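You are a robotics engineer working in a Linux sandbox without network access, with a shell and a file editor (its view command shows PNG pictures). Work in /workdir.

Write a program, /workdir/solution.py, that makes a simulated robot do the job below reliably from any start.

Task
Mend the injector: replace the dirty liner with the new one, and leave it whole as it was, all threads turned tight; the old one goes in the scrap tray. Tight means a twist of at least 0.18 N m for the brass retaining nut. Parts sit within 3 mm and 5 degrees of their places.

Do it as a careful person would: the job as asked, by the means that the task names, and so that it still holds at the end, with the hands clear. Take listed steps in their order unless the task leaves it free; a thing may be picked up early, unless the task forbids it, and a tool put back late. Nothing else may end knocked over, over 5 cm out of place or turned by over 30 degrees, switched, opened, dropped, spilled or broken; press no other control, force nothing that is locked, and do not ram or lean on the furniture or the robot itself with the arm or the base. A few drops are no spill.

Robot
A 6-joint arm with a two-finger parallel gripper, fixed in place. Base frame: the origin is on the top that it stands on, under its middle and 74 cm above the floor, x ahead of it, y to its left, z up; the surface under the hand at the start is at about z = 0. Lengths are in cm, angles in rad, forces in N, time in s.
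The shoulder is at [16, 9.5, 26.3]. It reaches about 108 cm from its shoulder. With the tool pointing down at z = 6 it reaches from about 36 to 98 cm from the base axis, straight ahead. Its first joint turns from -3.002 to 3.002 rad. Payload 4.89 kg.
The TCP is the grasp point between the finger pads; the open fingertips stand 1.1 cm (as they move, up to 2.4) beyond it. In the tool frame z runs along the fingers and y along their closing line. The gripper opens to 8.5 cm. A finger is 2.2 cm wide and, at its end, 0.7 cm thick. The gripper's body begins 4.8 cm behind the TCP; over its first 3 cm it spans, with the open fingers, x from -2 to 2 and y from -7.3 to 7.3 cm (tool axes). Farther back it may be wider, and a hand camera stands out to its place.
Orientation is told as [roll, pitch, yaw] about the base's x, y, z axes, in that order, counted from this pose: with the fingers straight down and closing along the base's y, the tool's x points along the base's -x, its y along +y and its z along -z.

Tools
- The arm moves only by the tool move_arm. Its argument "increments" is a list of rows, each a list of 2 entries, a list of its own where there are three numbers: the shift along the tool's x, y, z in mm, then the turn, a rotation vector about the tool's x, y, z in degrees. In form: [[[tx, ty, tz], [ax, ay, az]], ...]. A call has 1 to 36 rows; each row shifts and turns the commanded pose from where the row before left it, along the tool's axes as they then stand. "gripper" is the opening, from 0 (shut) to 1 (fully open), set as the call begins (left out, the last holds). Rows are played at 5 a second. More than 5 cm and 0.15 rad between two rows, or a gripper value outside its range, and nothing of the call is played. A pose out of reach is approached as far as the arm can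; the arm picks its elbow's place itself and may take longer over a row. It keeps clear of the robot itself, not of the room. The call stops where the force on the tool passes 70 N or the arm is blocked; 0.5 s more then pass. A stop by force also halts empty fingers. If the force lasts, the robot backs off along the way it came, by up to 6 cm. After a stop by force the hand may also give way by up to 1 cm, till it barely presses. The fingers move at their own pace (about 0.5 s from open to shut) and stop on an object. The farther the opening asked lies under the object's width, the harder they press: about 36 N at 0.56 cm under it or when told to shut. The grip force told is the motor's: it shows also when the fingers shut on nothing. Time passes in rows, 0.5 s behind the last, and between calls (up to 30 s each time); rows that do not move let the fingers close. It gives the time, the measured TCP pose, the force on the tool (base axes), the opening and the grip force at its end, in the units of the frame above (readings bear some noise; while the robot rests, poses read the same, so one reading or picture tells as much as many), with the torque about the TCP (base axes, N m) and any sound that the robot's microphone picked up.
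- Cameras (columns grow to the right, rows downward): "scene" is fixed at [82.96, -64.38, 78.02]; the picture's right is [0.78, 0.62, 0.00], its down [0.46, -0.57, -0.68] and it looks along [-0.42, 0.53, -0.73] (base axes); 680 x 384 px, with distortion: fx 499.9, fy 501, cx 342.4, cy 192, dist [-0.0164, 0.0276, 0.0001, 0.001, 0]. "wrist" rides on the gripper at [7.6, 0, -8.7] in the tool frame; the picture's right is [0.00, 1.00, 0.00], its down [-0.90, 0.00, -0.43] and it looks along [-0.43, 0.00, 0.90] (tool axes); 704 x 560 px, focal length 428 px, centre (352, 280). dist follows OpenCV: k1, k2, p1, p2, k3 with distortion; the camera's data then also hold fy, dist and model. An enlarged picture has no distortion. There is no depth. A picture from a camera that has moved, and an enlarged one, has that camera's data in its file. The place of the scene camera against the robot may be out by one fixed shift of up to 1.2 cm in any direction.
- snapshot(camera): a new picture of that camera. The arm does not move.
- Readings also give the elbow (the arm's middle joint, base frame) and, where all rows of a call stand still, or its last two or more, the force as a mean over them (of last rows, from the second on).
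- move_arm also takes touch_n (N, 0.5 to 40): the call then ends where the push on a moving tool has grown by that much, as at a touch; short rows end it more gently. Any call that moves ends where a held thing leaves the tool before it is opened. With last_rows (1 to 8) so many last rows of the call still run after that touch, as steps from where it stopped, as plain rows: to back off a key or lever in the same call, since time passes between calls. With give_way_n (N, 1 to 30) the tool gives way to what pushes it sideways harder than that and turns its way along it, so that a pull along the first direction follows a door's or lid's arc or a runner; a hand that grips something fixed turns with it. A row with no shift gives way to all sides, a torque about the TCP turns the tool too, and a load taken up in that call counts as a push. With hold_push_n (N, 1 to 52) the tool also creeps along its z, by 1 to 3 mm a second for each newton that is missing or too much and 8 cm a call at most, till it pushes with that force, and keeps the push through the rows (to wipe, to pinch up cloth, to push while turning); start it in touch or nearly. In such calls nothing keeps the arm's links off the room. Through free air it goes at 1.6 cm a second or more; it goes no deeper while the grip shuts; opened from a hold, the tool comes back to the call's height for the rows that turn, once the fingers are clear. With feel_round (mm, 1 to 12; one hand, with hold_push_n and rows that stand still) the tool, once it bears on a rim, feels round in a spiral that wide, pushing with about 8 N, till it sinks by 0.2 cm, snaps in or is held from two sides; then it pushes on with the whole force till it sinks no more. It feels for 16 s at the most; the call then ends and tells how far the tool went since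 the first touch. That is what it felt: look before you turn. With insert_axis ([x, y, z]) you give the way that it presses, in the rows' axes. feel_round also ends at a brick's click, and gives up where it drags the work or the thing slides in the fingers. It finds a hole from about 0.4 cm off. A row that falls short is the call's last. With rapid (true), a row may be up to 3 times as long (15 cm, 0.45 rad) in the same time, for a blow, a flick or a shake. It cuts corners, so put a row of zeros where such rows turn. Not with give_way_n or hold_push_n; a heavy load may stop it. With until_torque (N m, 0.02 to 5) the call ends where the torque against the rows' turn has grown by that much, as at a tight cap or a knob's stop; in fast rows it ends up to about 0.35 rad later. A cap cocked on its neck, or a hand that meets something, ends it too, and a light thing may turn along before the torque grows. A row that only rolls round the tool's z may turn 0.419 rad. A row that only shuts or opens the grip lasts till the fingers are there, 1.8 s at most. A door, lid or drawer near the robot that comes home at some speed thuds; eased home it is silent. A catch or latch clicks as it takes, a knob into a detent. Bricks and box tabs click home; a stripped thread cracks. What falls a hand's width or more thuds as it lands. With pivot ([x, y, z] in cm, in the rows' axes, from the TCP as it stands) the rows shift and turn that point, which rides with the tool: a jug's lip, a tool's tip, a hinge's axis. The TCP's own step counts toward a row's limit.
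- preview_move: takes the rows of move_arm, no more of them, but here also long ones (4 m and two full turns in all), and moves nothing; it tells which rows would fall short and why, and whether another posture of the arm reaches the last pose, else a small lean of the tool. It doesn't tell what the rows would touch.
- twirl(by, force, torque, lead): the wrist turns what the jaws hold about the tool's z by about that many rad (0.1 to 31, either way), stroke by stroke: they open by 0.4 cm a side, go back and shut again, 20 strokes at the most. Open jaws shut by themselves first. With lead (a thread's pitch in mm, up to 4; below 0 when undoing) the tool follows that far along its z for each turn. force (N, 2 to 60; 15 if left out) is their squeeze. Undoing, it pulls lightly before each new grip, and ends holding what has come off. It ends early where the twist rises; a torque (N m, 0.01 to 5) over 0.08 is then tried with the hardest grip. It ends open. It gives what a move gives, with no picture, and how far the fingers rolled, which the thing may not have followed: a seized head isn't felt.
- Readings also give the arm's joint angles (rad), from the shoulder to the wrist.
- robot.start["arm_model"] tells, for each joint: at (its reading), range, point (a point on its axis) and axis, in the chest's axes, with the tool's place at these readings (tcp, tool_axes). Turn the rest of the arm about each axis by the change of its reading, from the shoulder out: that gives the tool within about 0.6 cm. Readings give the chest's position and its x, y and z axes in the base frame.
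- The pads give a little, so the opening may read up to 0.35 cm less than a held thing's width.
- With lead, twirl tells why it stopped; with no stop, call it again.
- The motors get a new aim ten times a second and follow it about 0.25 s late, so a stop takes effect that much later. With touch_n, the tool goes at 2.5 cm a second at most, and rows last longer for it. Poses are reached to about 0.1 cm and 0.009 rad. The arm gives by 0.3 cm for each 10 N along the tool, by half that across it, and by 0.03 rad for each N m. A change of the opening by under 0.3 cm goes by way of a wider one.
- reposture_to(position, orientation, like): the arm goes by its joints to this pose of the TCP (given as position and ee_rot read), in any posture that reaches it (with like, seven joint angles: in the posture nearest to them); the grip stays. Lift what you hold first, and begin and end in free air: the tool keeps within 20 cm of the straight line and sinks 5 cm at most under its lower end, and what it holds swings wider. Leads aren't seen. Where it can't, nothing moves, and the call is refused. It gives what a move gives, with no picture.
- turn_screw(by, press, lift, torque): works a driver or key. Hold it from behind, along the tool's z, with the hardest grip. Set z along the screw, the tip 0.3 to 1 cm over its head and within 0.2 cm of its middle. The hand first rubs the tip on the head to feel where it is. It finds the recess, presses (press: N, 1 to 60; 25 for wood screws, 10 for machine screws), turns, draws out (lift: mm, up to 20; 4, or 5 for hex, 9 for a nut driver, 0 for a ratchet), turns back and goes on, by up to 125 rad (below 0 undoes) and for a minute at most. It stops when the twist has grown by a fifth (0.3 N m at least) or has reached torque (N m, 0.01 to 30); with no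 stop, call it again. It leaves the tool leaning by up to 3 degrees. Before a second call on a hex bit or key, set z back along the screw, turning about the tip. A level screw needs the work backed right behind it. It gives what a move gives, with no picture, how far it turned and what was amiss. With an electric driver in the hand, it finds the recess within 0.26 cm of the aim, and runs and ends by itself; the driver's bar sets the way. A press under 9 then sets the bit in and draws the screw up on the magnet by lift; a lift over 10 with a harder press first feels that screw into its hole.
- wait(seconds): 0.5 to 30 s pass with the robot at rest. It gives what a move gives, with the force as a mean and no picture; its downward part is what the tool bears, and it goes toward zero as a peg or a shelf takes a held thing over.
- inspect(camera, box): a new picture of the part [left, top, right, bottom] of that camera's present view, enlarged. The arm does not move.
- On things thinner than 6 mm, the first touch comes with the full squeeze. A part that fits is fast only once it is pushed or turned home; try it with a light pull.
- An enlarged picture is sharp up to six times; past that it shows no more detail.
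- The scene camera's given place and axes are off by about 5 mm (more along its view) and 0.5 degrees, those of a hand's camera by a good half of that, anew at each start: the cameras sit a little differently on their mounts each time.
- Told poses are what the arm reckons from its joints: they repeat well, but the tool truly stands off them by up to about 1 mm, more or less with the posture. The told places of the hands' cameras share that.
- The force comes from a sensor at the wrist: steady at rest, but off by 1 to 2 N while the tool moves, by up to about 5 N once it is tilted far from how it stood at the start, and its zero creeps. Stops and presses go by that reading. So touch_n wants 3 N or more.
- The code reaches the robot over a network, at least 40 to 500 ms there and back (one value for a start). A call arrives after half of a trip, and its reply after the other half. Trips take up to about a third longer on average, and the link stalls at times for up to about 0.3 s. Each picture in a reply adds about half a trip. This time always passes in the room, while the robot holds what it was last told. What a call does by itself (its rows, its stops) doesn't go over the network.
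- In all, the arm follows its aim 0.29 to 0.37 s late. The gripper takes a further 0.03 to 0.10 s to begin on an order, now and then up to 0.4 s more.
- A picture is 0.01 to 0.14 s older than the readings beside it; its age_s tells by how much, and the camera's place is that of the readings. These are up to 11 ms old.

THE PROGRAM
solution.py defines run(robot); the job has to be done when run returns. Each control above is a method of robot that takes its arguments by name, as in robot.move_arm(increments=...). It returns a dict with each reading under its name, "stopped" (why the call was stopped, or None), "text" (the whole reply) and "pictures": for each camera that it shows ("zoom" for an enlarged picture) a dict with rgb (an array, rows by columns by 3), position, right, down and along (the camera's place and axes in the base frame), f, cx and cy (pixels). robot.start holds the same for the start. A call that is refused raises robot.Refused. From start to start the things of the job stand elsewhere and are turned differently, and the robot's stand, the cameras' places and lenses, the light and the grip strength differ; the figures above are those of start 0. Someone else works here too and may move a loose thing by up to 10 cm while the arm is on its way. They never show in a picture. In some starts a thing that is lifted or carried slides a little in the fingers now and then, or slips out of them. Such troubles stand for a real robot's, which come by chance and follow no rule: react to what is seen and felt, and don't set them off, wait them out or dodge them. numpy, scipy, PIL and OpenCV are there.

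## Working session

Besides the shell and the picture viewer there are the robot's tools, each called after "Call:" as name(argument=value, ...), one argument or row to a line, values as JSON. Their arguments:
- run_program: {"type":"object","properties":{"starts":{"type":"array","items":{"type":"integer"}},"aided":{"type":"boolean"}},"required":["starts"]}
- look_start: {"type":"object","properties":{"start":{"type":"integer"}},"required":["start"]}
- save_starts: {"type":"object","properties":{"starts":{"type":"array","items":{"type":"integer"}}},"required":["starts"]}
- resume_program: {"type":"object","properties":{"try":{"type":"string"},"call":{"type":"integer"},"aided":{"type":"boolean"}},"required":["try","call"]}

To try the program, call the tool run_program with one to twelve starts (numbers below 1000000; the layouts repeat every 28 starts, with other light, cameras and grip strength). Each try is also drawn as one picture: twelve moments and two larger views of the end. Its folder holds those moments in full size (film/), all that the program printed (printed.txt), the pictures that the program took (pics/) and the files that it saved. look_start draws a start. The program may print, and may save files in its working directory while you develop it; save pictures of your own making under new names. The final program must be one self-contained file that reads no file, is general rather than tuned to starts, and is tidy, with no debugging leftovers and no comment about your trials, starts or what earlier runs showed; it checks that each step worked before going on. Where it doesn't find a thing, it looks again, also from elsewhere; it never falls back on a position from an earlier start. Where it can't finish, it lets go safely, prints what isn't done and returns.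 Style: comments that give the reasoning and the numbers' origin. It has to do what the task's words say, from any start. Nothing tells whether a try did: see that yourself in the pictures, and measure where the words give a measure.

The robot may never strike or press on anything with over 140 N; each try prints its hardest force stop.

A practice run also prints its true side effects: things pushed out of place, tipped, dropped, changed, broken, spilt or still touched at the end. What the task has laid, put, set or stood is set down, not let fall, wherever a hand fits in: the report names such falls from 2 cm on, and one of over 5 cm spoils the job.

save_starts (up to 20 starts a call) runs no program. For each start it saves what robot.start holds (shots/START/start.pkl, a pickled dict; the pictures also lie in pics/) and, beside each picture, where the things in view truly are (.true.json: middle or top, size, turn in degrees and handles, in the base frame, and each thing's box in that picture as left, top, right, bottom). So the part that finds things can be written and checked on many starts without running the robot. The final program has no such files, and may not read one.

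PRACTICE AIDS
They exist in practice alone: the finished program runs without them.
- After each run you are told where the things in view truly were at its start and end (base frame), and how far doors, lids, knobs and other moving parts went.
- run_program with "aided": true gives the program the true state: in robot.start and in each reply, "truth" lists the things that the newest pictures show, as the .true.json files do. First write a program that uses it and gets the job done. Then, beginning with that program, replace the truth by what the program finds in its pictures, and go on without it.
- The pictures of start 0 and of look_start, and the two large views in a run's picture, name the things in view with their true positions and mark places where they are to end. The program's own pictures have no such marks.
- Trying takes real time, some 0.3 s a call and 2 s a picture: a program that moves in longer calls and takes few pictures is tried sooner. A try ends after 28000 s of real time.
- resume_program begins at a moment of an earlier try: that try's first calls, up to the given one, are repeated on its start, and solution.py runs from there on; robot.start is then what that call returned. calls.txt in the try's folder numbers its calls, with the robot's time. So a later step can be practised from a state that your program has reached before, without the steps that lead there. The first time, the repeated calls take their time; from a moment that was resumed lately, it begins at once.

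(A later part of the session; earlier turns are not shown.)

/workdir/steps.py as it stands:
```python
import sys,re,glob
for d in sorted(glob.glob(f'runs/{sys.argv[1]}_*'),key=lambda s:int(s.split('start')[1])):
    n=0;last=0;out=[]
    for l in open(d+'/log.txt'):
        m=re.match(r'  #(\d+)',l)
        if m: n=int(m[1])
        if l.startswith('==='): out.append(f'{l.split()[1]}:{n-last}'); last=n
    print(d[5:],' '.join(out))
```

View /workdir/runs/021_start117/film.png

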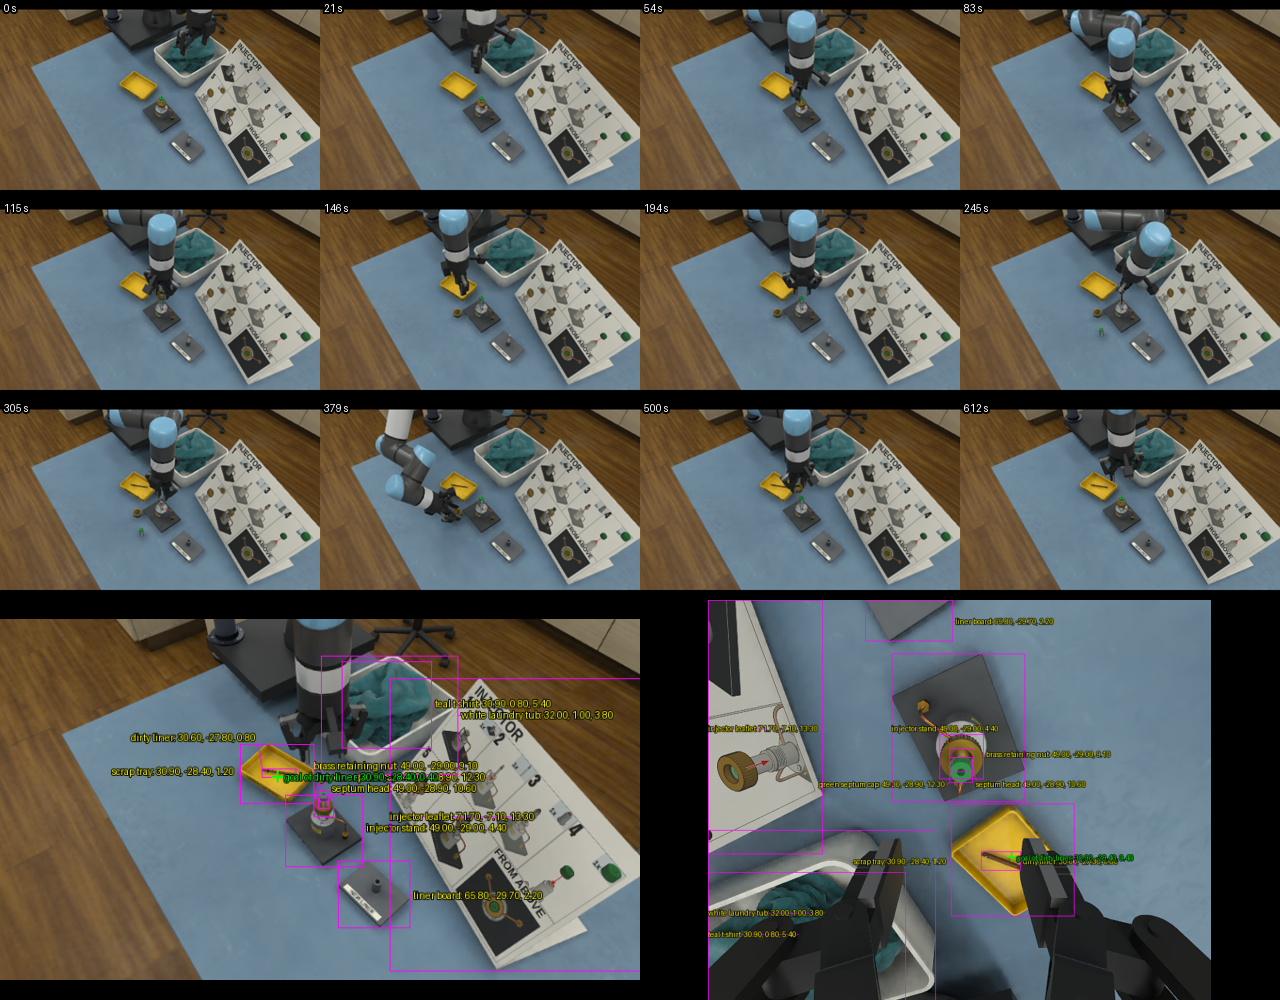

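Call:
run_program(
  starts=[124,125,126,127,128,129,130,131,132,133,134,135],
)

```text
start 124: the program ran to its end; ended at 405 s after 290 calls; force stops 0; side effects: none; picture: runs/022_start124/film.png
truly, at the start (base frame, cm): new liner middle [32.0, -20.5, 4.9], turned -174.0 degrees; septum head middle [51.0, -21.0, 10.6], turned -180.0 degrees; green septum cap middle [51.0, -21.0, 12.3], turned -180.0 degrees; brass retaining nut middle [51.0, -21.0, 9.1], turned -180.0 degrees; inj scrap top [72.1, -23.9, 0.4], turned 158.0 degrees; injector leaflet middle [31.5, -44.4, 13.3], turned 160.0 degrees; injector stand middle [51.0, -21.0, 4.4], turned 180.0 degrees; teal t-shirt middle [69.1, -50.8, 5.4], its own corners (two of the hem, then the upper outer ends) [[77.3, -53.8, 0.6], [73.9, -52.0, 0.5], [76.8, -46.1, 3.0], [76.5, -46.1, 0.5]], the middle of its top edge [66.6, -51.2, 9.6], 11% lying open; liner board middle [31.9, -19.9, 2.2], turned -174.0 degrees; white laundry tub middle [68.0, -51.0, 3.8], turned 180.0 degrees
truly, at the end (base frame, cm): septum head middle [50.9, -20.9, 10.6], turned 150.0 degrees; green septum cap middle [50.9, -20.9, 12.3], turned 150.0 degrees; brass retaining nut middle [50.9, -20.9, 9.1], turned -135.0 degrees; dirty liner middle [72.1, -23.8, 0.8], turned 35.0 degrees; inj scrap top [72.2, -24.0, 0.4], turned 158.0 degrees; injector stand middle [50.9, -20.9, 4.4], turned 180.0 degrees; liner board middle [31.9, -19.9, 2.2], turned -174.0 degrees; scrap tray middle [72.2, -24.0, 1.2], turned 158.0 degrees; injector leaflet middle [31.5, -44.4, 13.3], turned 160.0 degrees; teal t-shirt middle [69.1, -50.8, 5.4], its own corners (two of the hem, then the upper outer ends) [[77.3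, -53.8, 0.6], [73.9, -52.0, 0.5], [76.8, -46.1, 3.0], [76.5, -46.1, 0.5]], the middle of its top edge [66.6, -51.2, 9.6], 11% lying open; white laundry tub middle [68.0, -51.0, 3.8], turned 180.0 degrees
The nut is tight at 0.41 N m.
The injector is mended.

start 125: the program ran to its end; ended at 356 s after 261 calls; force stops 0; side effects: none; picture: runs/022_start125/film.png
truly, at the start (base frame, cm): new liner middle [35.2, -20.9, 4.9], turned 177.0 degrees; septum head middle [51.0, -21.0, 10.6], turned -180.0 degrees; green septum cap middle [51.0, -21.0, 12.3], turned -180.0 degrees; brass retaining nut middle [51.0, -21.0, 9.1], turned -180.0 degrees; inj scrap top [69.9, -24.1, 0.4], turned -168.0 degrees; injector stand middle [51.0, -21.0, 4.4], turned 180.0 degrees; scrap tray middle [69.9, -24.1, 1.2], turned -168.0 degrees; liner board middle [35.3, -20.3, 2.2], turned 177.0 degrees
truly, at the end (base frame, cm): septum head middle [50.9, -21.0, 10.6], turned 150.0 degrees; green septum cap middle [50.9, -21.0, 12.3], turned 150.0 degrees; brass retaining nut middle [50.9, -20.9, 9.1], turned -132.0 degrees; dirty liner middle [68.9, -24.4, 0.8], turned -156.0 degrees; inj scrap top [69.9, -24.1, 0.4], turned -168.0 degrees; injector stand middle [50.9, -20.9, 4.4], turned -180.0 degrees; liner board middle [35.3, -20.3, 2.2], turned 177.0 degrees; scrap tray middle [69.9, -24.1, 1.2], turned -168.0 degrees; injector leaflet middle [28.1, -47.1, 13.3], turned -172.0 degrees; teal t-shirt middle [69.1, -50.8, 5.4], its own corners (two of the hem, then the upper outer ends) [[77.3, -53.8, 0.6], [73.9, -52.0, 0.5], [76.8, -46.1, 3.0], [76.5, -46.1, 0.5]], the middle of its top edge [66.6, -51.2, 9.6], 11% lying open; white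 laundry tub middle [68.0, -51.0, 3.8], turned 180.0 degrees
The nut is tight at 0.41 N m.
The injector is mended.

start 126: the program ran to its end; ended at 376 s after 265 calls; force stops 0; side effects: none; picture: runs/022_start126/film.png
truly, at the start (base frame, cm): new liner middle [68.0, -29.3, 4.9], turned 8.0 degrees; septum head middle [49.0, -29.0, 10.6], turned 0.0 degrees; green septum cap middle [49.0, -29.0, 12.3], turned 0.0 degrees; brass retaining nut middle [49.0, -29.0, 9.1], turned 0.0 degrees; inj scrap top [26.4, -23.8, 0.4], turned -17.0 degrees; injector stand middle [49.0, -29.0, 4.4], turned 0.0 degrees; injector leaflet middle [70.9, -3.0, 13.3], turned -18.0 degrees; teal t-shirt middle [30.9, 0.8, 5.4], its own corners (two of the hem, then the upper outer ends) [[22.7, 3.8, 0.6], [26.1, 2.0, 0.5], [23.2, -4.0, 3.0], [23.5, -3.9, 0.5]], the middle of its top edge [33.4, 1.2, 9.6], 11% lying open; scrap tray middle [26.4, -23.8, 1.2], turned -17.0 degrees; liner board middle [68.1, -29.9, 2.2], turned 8.0 degrees
truly, at the end (base frame, cm): septum head middle [49.0, -29.0, 10.6], turned 2.0 degrees; green septum cap middle [49.0, -29.0, 12.3], turned 2.0 degrees; brass retaining nut middle [49.0, -29.0, 9.1], turned 170.0 degrees; dirty liner middle [26.4, -23.6, 0.8], turned -110.0 degrees; inj scrap top [25.9, -23.6, 0.4], turned -17.0 degrees; injector stand middle [49.0, -29.0, 4.4], turned 0.0 degrees; liner board middle [68.1, -29.9, 2.2], turned 8.0 degrees; scrap tray middle [25.9, -23.6, 1.2], turned -17.0 degrees; injector leaflet middle [70.9, -3.0, 13.3], turned -18.0 degrees; teal t-shirt middle [30.9, 0.8, 5.4], its own corners (two of the hem, then the upper outer ends) [[22.7, 3.8, 0.6], [26.1,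 2.0, 0.5], [23.2, -4.0, 3.0], [23.5, -3.9, 0.5]], the middle of its top edge [33.4, 1.2, 9.6], 11% lying open; white laundry tub middle [32.0, 1.0, 3.8], turned 0.0 degrees
The nut is tight at 0.35 N m.
The injector is mended.

start 127: the program ran to its end; ended at 428 s after 272 calls; force stops 0; side effects: none; picture: runs/022_start127/film.png
truly, at the start (base frame, cm): new liner middle [66.7, -34.2, 4.9], turned 2.0 degrees; septum head middle [49.0, -34.0, 10.6], turned 0.0 degrees; green septum cap middle [49.0, -34.0, 12.3], turned 0.0 degrees; brass retaining nut middle [49.0, -34.0, 9.1], turned 0.0 degrees; inj scrap top [29.5, -37.5, 0.4], turned 23.0 degrees; scrap tray middle [29.5, -37.5, 1.2], turned 23.0 degrees; injector stand middle [49.0, -34.0, 4.4], turned 0.0 degrees; teal t-shirt middle [30.9, -4.2, 5.4], its own corners (two of the hem, then the upper outer ends) [[22.7, -1.2, 0.6], [26.1, -3.0, 0.5], [23.2, -8.9, 3.0], [23.5, -8.9, 0.5]], the middle of its top edge [33.4, -3.8, 9.6], 11% lying open; white laundry tub middle [32.0, -4.0, 3.8], turned 0.0 degrees
truly, at the end (base frame, cm): septum head middle [49.0, -33.9, 10.6], turned 4.0 degrees; green septum cap middle [49.0, -33.9, 12.3], turned 4.0 degrees; brass retaining nut middle [49.0, -33.9, 9.1], turned 69.0 degrees; dirty liner middle [29.7, -37.3, 0.8], turned 116.0 degrees; inj scrap top [30.1, -37.2, 0.4], turned 23.0 degrees; injector stand middle [49.0, -33.9, 4.4], turned 0.0 degrees; liner board middle [66.7, -34.8, 2.2], turned 2.0 degrees; scrap tray middle [30.1, -37.2, 1.2], turned 23.0 degrees; injector leaflet middle [67.5, -2.9, 13.3], turned 4.0 degrees; teal t-shirt middle [30.9, -4.2, 5.4], its own corners (two of the hem, then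 the upper outer ends) [[22.7, -1.2, 0.6], [26.1, -3.0, 0.5], [23.2, -8.9, 3.0], [23.5, -8.9, 0.5]], the middle of its top edge [33.4, -3.8, 9.6], 11% lying open; white laundry tub middle [32.0, -4.0, 3.8], turned 0.0 degrees
The nut is tight at 0.40 N m.
The injector is mended.

start 128: the program ran to its end; ended at 433 s after 264 calls; force stops 0; side effects: none; picture: runs/022_start128/film.png
truly, at the start (base frame, cm): new liner middle [35.3, -20.6, 4.9], turned 158.0 degrees; septum head middle [51.0, -21.0, 10.6], turned -180.0 degrees; green septum cap middle [51.0, -21.0, 12.3], turned -180.0 degrees; brass retaining nut middle [51.0, -21.0, 9.1], turned -180.0 degrees; inj scrap top [70.8, -22.8, 0.4], turned -154.0 degrees; injector leaflet middle [32.5, -50.9, 13.3], turned -173.0 degrees
truly, at the end (base frame, cm): septum head middle [51.0, -21.0, 10.6], turned 140.0 degrees; green septum cap middle [51.0, -21.0, 12.3], turned 140.0 degrees; brass retaining nut middle [50.9, -21.1, 9.1], turned 83.0 degrees; dirty liner middle [70.6, -23.0, 0.8], turned 115.0 degrees; inj scrap top [70.9, -22.8, 0.4], turned -154.0 degrees; injector stand middle [50.9, -21.1, 4.4], turned 180.0 degrees; liner board middle [35.5, -20.1, 2.2], turned 158.0 degrees; scrap tray middle [70.9, -22.8, 1.2], turned -154.0 degrees; injector leaflet middle [32.5, -50.9, 13.3], turned -173.0 degrees; teal t-shirt middle [69.1, -50.8, 5.4], its own corners (two of the hem, then the upper outer ends) [[77.3, -53.8, 0.6], [73.9, -52.0, 0.5], [76.8, -46.1, 3.0], [76.5, -46.1, 0.5]], the middle of its top edge [66.6, -51.2, 9.6], 11% lying open; white laundry tub middle [68.0, -51.0, 3.8], turned 180.0 degrees
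The nut is tight at 0.36 N m.
The injector is mended.

start 129: the program ran to its end; ended at 412 s after 273 calls; force stops 0; side effects: none; picture: runs/022_start129/film.png
truly, at the start (base frame, cm): new liner middle [63.7, -29.1, 4.9], turned 3.0 degrees; septum head middle [49.0, -29.0, 10.6], turned 0.0 degrees; green septum cap middle [49.0, -29.0, 12.3], turned 0.0 degrees; brass retaining nut middle [49.0, -29.0, 9.1], turned 0.0 degrees; inj scrap top [30.8, -27.2, 0.4], turned -19.0 degrees; injector stand middle [49.0, -29.0, 4.4], turned 0.0 degrees; scrap tray middle [30.8, -27.2, 1.2], turned -19.0 degrees
truly, at the end (base frame, cm): septum head middle [49.0, -28.6, 10.6], turned 21.0 degrees; green septum cap middle [49.0, -28.6, 12.3], turned 21.0 degrees; brass retaining nut middle [49.0, -28.7, 9.1], turned 160.0 degrees; dirty liner middle [30.7, -27.3, 0.8], turned -140.0 degrees; inj scrap top [30.8, -27.2, 0.4], turned -19.0 degrees; injector stand middle [49.0, -28.7, 4.4], turned 1.0 degrees; liner board middle [63.7, -29.7, 2.2], turned 3.0 degrees; scrap tray middle [30.8, -27.2, 1.2], turned -19.0 degrees; injector leaflet middle [70.8, -2.4, 13.3], turned 4.0 degrees; teal t-shirt middle [30.9, 0.8, 5.4], its own corners (two of the hem, then the upper outer ends) [[22.7, 3.8, 0.6], [26.1, 2.0, 0.5], [23.2, -3.9, 3.0], [23.5, -3.9, 0.5]], the middle of its top edge [33.4, 1.2, 9.6], 11% lying open; white laundry tub middle [32.0, 1.0, 3.8], turned 0.0 degrees
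The nut is tight at 0.38 N m.
The injector is mended.

start 130: the program ran to its end; ended at 456 s after 273 calls; force stops 0; side effects: none; picture: runs/022_start130/film.png
truly, at the start (base frame, cm): new liner middle [66.4, -29.4, 4.9], turned 0.0 degrees; septum head middle [49.0, -29.0, 10.6], turned 0.0 degrees; green septum cap middle [49.0, -29.0, 12.3], turned 0.0 degrees; brass retaining nut middle [49.0, -29.0, 9.1], turned 0.0 degrees; inj scrap top [29.1, -28.6, 0.4], turned 10.0 degrees; teal t-shirt middle [30.9, 0.8, 5.4], its own corners (two of the hem, then the upper outer ends) [[22.7, 3.8, 0.6], [26.1, 2.0, 0.5], [23.2, -3.9, 3.0], [23.5, -3.9, 0.5]], the middle of its top edge [33.4, 1.2, 9.6], 11% lying open; injector leaflet middle [67.8, -7.9, 13.3], turned 11.0 degrees; white laundry tub middle [32.0, 1.0, 3.8], turned 0.0 degrees; injector stand middle [49.0, -29.0, 4.4], turned 0.0 degrees
truly, at the end (base frame, cm): septum head middle [49.0, -28.8, 10.6], turned 30.0 degrees; green septum cap middle [49.0, -28.8, 12.3], turned 30.0 degrees; brass retaining nut middle [49.0, -28.8, 9.1], turned -162.0 degrees; dirty liner middle [29.4, -28.3, 0.8], turned -110.0 degrees; inj scrap top [29.0, -28.5, 0.4], turned 10.0 degrees; injector stand middle [49.0, -28.8, 4.4], turned 0.0 degrees; liner board middle [66.4, -30.0, 2.2], turned 0.0 degrees; scrap tray middle [29.0, -28.5, 1.2], turned 10.0 degrees; injector leaflet middle [67.8, -7.9, 13.3], turned 11.0 degrees; teal t-shirt middle [30.9, 0.8, 5.4], its own corners (two of the hem, then the upper outer ends) [[22.7, 3.8, 0.6], [26.1, 2.0, 0.5], [23.2, -3.9, 3.0], [23.5, -3.9, 0.5]], the middle of its top edge [33.4, 1.2, 9.6], 11% lying open; white laundry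 tub middle [32.0, 1.0, 3.8], turned 0.0 degrees
The nut is tight at 0.42 N m.
The injector is mended.

start 131: the program ran to its end; ended at 385 s after 267 calls; force stops 0; side effects: none; picture: runs/022_start131/film.png
truly, at the start (base frame, cm): new liner middle [68.4, -24.1, 4.9], turned -6.0 degrees; septum head middle [49.0, -24.0, 10.6], turned 0.0 degrees; green septum cap middle [49.0, -24.0, 12.3], turned 0.0 degrees; brass retaining nut middle [49.0, -24.0, 9.1], turned 0.0 degrees; inj scrap top [26.4, -22.4, 0.4], turned -9.0 degrees; teal t-shirt middle [30.9, 5.8, 5.4], its own corners (two of the hem, then the upper outer ends) [[22.7, 8.8, 0.6], [26.1, 7.0, 0.5], [23.2, 1.1, 3.0], [23.5, 1.1, 0.5]], the middle of its top edge [33.4, 6.2, 9.6], 11% lying open; injector leaflet middle [68.5, -0.4, 13.3], turned -4.0 degrees; white laundry tub middle [32.0, 6.0, 3.8], turned 0.0 degrees; injector stand middle [49.0, -24.0, 4.4], turned 0.0 degrees; scrap tray middle [26.4, -22.4, 1.2], turned -9.0 degrees
truly, at the end (base frame, cm): septum head middle [48.9, -24.0, 10.6], turned 1.0 degrees; green septum cap middle [48.9, -24.0, 12.3], turned 1.0 degrees; brass retaining nut middle [48.9, -23.9, 9.1], turned 167.0 degrees; dirty liner middle [26.4, -22.3, 0.8], turned -100.0 degrees; inj scrap top [25.9, -22.4, 0.4], turned -9.0 degrees; injector stand middle [48.9, -23.9, 4.4], turned 0.0 degrees; liner board middle [68.3, -24.7, 2.2], turned -6.0 degrees; scrap tray middle [25.9, -22.4, 1.2], turned -9.0 degrees; injector leaflet middle [68.5, -0.4, 13.3], turned -4.0 degrees; teal t-shirt middle [30.9, 5.8, 5.4], its own corners (two of the hem, then the upper outer ends) [[22.7, 8.8, 0.6], [26.1, 7.0, 0.5], [23.2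, 1.1, 3.0], [23.5, 1.1, 0.5]], the middle of its top edge [33.4, 6.2, 9.6], 11% lying open; white laundry tub middle [32.0, 6.0, 3.8], turned 0.0 degrees
The nut is tight at 0.39 N m.
The injector is mended.

start 132: the program ran to its end; ended at 409 s after 258 calls; force stops 0; side effects: none; picture: runs/022_start132/film.png
truly, at the start (base frame, cm): new liner middle [67.0, -29.4, 4.9], turned 0.0 degrees; septum head middle [49.0, -29.0, 10.6], turned 0.0 degrees; green septum cap middle [49.0, -29.0, 12.3], turned 0.0 degrees; brass retaining nut middle [49.0, -29.0, 9.1], turned 0.0 degrees; inj scrap top [31.6, -25.7, 0.4], turned 29.0 degrees; teal t-shirt middle [30.9, 0.8, 5.4], its own corners (two of the hem, then the upper outer ends) [[22.7, 3.8, 0.6], [26.1, 2.0, 0.5], [23.2, -3.9, 3.0], [23.5, -3.9, 0.5]], the middle of its top edge [33.4, 1.2, 9.6], 11% lying open; white laundry tub middle [32.0, 1.0, 3.8], turned 0.0 degrees; injector leaflet middle [72.2, -4.0, 13.3], turned 2.0 degrees
truly, at the end (base frame, cm): septum head middle [48.9, -28.8, 10.6], turned 1.0 degrees; green septum cap middle [48.9, -28.8, 12.3], turned 1.0 degrees; brass retaining nut middle [48.9, -28.9, 9.1], turned 167.0 degrees; dirty liner middle [31.6, -25.8, 0.8], turned 121.0 degrees; inj scrap top [31.7, -25.6, 0.4], turned 29.0 degrees; injector stand middle [48.9, -28.9, 4.4], turned 0.0 degrees; scrap tray middle [31.7, -25.6, 1.2], turned 29.0 degrees; liner board middle [67.0, -30.0, 2.2], turned 0.0 degrees; injector leaflet middle [72.2, -4.0, 13.3], turned 2.0 degrees; teal t-shirt middle [30.9, 0.8, 5.4], its own corners (two of the hem, then the upper outer ends) [[22.7, 3.8, 0.6], [26.1, 2.0, 0.5], [23.2, -3.9, 3.0], [23.5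, -3.9, 0.5]], the middle of its top edge [33.4, 1.2, 9.6], 11% lying open; white laundry tub middle [32.0, 1.0, 3.8], turned 0.0 degrees
The nut is tight at 0.35 N m.
The injector is mended.

start 133: the program ran to its end; ended at 562 s after 462 calls; force stops 0; side effects: none; picture: runs/022_start133/film.png
truly, at the start (base frame, cm): new liner middle [66.1, -29.2, 4.9], turned 5.0 degrees; septum head middle [49.0, -29.0, 10.6], turned 0.0 degrees; green septum cap middle [49.0, -29.0, 12.3], turned 0.0 degrees; brass retaining nut middle [49.0, -29.0, 9.1], turned 0.0 degrees; inj scrap top [25.7, -24.9, 0.4], turned 14.0 degrees; injector stand middle [49.0, -29.0, 4.4], turned 0.0 degrees; scrap tray middle [25.7, -24.9, 1.2], turned 14.0 degrees; liner board middle [66.2, -29.8, 2.2], turned 5.0 degrees; teal t-shirt middle [30.9, 0.8, 5.4], its own corners (two of the hem, then the upper outer ends) [[22.7, 3.8, 0.6], [26.1, 2.0, 0.5], [23.2, -3.9, 3.0], [23.5, -3.9, 0.5]], the middle of its top edge [33.4, 1.2, 9.6], 11% lying open; white laundry tub middle [32.0, 1.0, 3.8], turned 0.0 degrees
truly, at the end (base frame, cm): septum head middle [48.9, -29.1, 10.6], turned -4.0 degrees; green septum cap middle [48.9, -29.1, 12.3], turned -4.0 degrees; brass retaining nut middle [48.9, -29.1, 9.1], turned -134.0 degrees; dirty liner middle [26.5, -25.4, 0.8], turned -42.0 degrees; inj scrap top [26.0, -25.0, 0.4], turned 16.0 degrees; injector stand middle [48.9, -29.1, 4.4], turned -1.0 degrees; liner board middle [66.2, -29.8, 2.2], turned 5.0 degrees; scrap tray middle [26.0, -25.0, 1.2], turned 16.0 degrees; injector leaflet middle [70.8, -3.6, 13.3], turned -10.0 degrees; teal t-shirt middle [30.9, 0.8, 5.4], its own corners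 (two of the hem, then the upper outer ends) [[22.7, 3.8, 0.6], [26.1, 2.0, 0.5], [23.2, -3.9, 3.0], [23.5, -3.9, 0.5]], the middle of its top edge [33.4, 1.2, 9.6], 11% lying open; white laundry tub middle [32.0, 1.0, 3.8], turned 0.0 degrees
While taking the nut off: the part slipped from the fingers.
While putting the nut back: the part slipped from the fingers.
While putting the nut back: the part slipped from the fingers.
The nut is tight at 0.45 N m.
The injector is mended.

start 134: the program ran to its end; ended at 380 s after 276 calls; force stops 0; side effects: none; picture: runs/022_start134/film.png
truly, at the start (base frame, cm): new liner middle [67.9, -19.2, 4.9], turned 1.0 degrees; septum head middle [49.0, -19.0, 10.6], turned 0.0 degrees; green septum cap middle [49.0, -19.0, 12.3], turned 0.0 degrees; brass retaining nut middle [49.0, -19.0, 9.1], turned 0.0 degrees; inj scrap top [27.4, -17.6, 0.4], turned -7.0 degrees; injector stand middle [49.0, -19.0, 4.4], turned 0.0 degrees; scrap tray middle [27.4, -17.6, 1.2], turned -7.0 degrees
truly, at the end (base frame, cm): septum head middle [49.1, -18.9, 10.6], turned 6.0 degrees; green septum cap middle [49.1, -18.9, 12.3], turned 6.0 degrees; brass retaining nut middle [49.0, -18.9, 9.1], turned 170.0 degrees; dirty liner middle [27.6, -17.6, 0.8], turned -99.0 degrees; inj scrap top [27.4, -17.6, 0.4], turned -7.0 degrees; injector stand middle [49.0, -18.9, 4.4], turned 1.0 degrees; liner board middle [67.9, -19.8, 2.2], turned 1.0 degrees; scrap tray middle [27.4, -17.6, 1.2], turned -7.0 degrees; injector leaflet middle [68.2, 4.1, 13.3], turned -14.0 degrees; teal t-shirt middle [30.9, 10.8, 5.4], its own corners (two of the hem, then the upper outer ends) [[22.7, 13.8, 0.6], [26.1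, 12.0, 0.5], [23.2, 6.1, 3.0], [23.5, 6.1, 0.5]], the middle of its top edge [33.4, 11.2, 9.6], 11% lying open; white laundry tub middle [32.0, 11.0, 3.8], turned 0.0 degrees
The nut is tight at 0.42 N m.
The injector is mended.

start 135: the program ran to its end; ended at 483 s after 314 calls; force stops 0; side effects: none; picture: runs/022_start135/film.png
truly, at the start (base frame, cm): new liner middle [66.1, -29.5, 4.9], turned -1.0 degrees; septum head middle [49.0, -29.0, 10.6], turned 0.0 degrees; green septum cap middle [49.0, -29.0, 12.3], turned 0.0 degrees; brass retaining nut middle [49.0, -29.0, 9.1], turned 0.0 degrees; inj scrap top [30.5, -23.7, 0.4], turned 5.0 degrees; injector stand middle [49.0, -29.0, 4.4], turned 0.0 degrees; liner board middle [66.1, -30.1, 2.2], turned -1.0 degrees; injector leaflet middle [71.2, 0.5, 13.3], turned 0.0 degrees; scrap tray middle [30.5, -23.7, 1.2], turned 5.0 degrees; teal t-shirt middle [30.9, 0.8, 5.4], its own corners (two of the hem, then the upper outer ends) [[22.7, 3.8, 0.6], [26.1, 2.0, 0.5], [23.2, -4.0, 3.0], [23.5, -3.9, 0.5]], the middle of its top edge [33.4, 1.2, 9.6], 11% lying open
truly, at the end (base frame, cm): septum head middle [49.0, -28.9, 10.6], turned -1.0 degrees; green septum cap middle [49.0, -28.9, 12.3], turned -1.0 degrees; brass retaining nut middle [49.0, -29.0, 9.1], turned 157.0 degrees; dirty liner middle [30.5, -23.8, 0.8], turned 126.0 degrees; inj scrap top [30.6, -23.8, 0.4], turned 6.0 degrees; injector stand middle [49.0, -29.0, 4.4], turned 0.0 degrees; liner board middle [66.1, -30.1, 2.2], turned -1.0 degrees; scrap tray middle [30.6, -23.8, 1.2], turned 6.0 degrees; injector leaflet middle [71.2, 0.5, 13.3], turned 0.0 degrees; teal t-shirt middle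 [30.9, 0.8, 5.4], its own corners (two of the hem, then the upper outer ends) [[22.7, 3.8, 0.6], [26.1, 2.0, 0.5], [23.2, -4.0, 3.0], [23.5, -3.9, 0.5]], the middle of its top edge [33.4, 1.2, 9.6], 11% lying open; white laundry tub middle [32.0, 1.0, 3.8], turned 0.0 degrees
The nut is tight at 0.47 N m.
The injector is mended.
```

```bash
cd /workdir && for s in 133; do echo "--- $s"; grep "===\|>>>\|^park\|^nudge\|^examine\|^sits\|^see_nut\|^grip" runs/022_start$s/log.txt | sed 's/park -> None.*/park/' | cut -c1-150; done; python3 steps.py 022 | grep "135\|133"; grep -B2 ">>> While" runs/022_start133/log.txt | grep "left the" | cut -c1-150; cat tw.py | head -20
```

```text
--- 133
=== survey -> None 
see_nut -> 8.42 
grip -> None brass nut grasp [0.015 0.    2.59 ] [-0.002  0.    -1.   ]
grip -> None brass nut grasp [-0.032  0.     2.525] [-0.  0. -1.]
grip -> None brass nut grasp [0.026 0.    2.61 ] [-0.002  0.    -1.   ]
grip -> None brass nut grasp [-0.066  0.     2.655] [ 0.002  0.    -1.   ]
>>> While taking the nut off: the part slipped from the fingers.
examine -> None 
examine -> Pose([ 58.97 -38.19   1.65],[-0.05 -0.01 -1.  ],0.55) 
=== remove_nut -> None 
grip -> None septum head grasp [-0.002  0.     3.61 ] [-0.004  0.    -1.   ]
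park
=== remove_head -> None 
grip -> None dirty liner grasp [2.657 0.    8.674] [-0.34  0.   -0.94]
=== scrap_liner -> None 
grip -> None new liner grasp [0.04 0.   8.99] [ 0.  0. -1.]
sits -> True 
=== insert_liner -> None 
grip -> None septum head grasp [0.012 0.    3.25 ] [ 0.  0. -1.]
sits -> True 
=== refit_head -> None 
examine -> Pose([ 58.95 -38.18   1.67],[-0.02  0.05 -1.  ],0.59) 
grip -> None brass nut grasp [-0.101  0.     1.051] [-0.438  0.     0.899]
>>> While putting the nut back: the part slipped from the fingers.
examine -> Pose([ 59.09 -38.35   1.66],[-0.04  0.02 -1.  ],0.58) 
grip -> None brass nut grasp [-0.129  0.     1.08 ] [-0.457  0.     0.889]
>>> While putting the nut back: the part slipped from the fingers.
examine -> Pose([ 58.85 -38.46   1.68],[-0.03  0.02 -1.  ],0.59) 
grip -> None brass nut grasp [0.116 0.    1.186] [-0.755  0.     0.655]
park
examine -> Pose([ 49.11 -39.24   1.77],[ 0.89 -0.45 -0.02],0.53) 
grip -> None brass nut grasp [1.229 0.    2.364] [-0.677  0.    -0.736]
park
grip -> None brass nut grasp [0.023 0.    2.45 ] [ 0.004  0.    -1.   ]
=== refit_nut -> None 
grip -> None brass nut grasp [-0.011  0.     2.578] [ 0.  0. -1.]
grip -> None brass nut grasp [0.021 0.    2.553] [ 0.  0. -1.]
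grip -> None brass nut grasp [0.023 0.    2.518] [-0.002  0.    -1.   ]
see_nut -> 8.42 
>>> The nut is tight at 0.45 N m.
=== tighten -> None 
>>> The injector is mended.
022_start133 survey:17 remove_nut:95 remove_head:23 scrap_liner:23 insert_liner:36 refit_head:31 refit_nut:183 tighten:53
022_start135 survey:17 remove_nut:67 remove_head:28 scrap_liner:30 insert_liner:28 refit_head:31 refit_nut:35 tighten:77
  #248 t283.1 n4 d[  7.2   0.  -13.2] r[0. 0. 0.] {'touch_n': 7} p[58.89, -38.63, 4.18] rot[-0.002, 0.501, -1.639] F[-0.6, 1.3, 1.0] Tz-0.07 gap0.0 gf
  #292 t327.7 n4 d[  63.2    0.  -115.6] r[0. 0. 0.] {} p[59.06, -38.8, 4.16] rot[0.002, 0.496, -1.456] F[-0.3, 1.2, 0.8] Tz-0.03 gap0.0 gf21.4 j6 0.4
import sys,re,glob,numpy as np
for d in sorted(sum((glob.glob(f'runs/{a}_*') for a in sys.argv[1:]),[])):
    t=open(d+'/log.txt').read()
    if '=== refit_nut' not in t: continue
    L=t.split('=== refit_nut')[-1].split('\n'); T=[];G=[]
    for l in L:
        m=re.search(r'Tz(\S+) gap(\S+) gf(\S+)',l)
        if m and (re.search(r' n1 .* r\[0. 0. [12]\.\]',l) or 'torque grew' in l): T.append(float(m[1])); G.append(float(m[3]))
    T=np.array(T); print(d[5:],'gf',np.median(G) if G else '',len(T),' '.join(f'{int(round(x*100))}' for x in T[:34]))
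```

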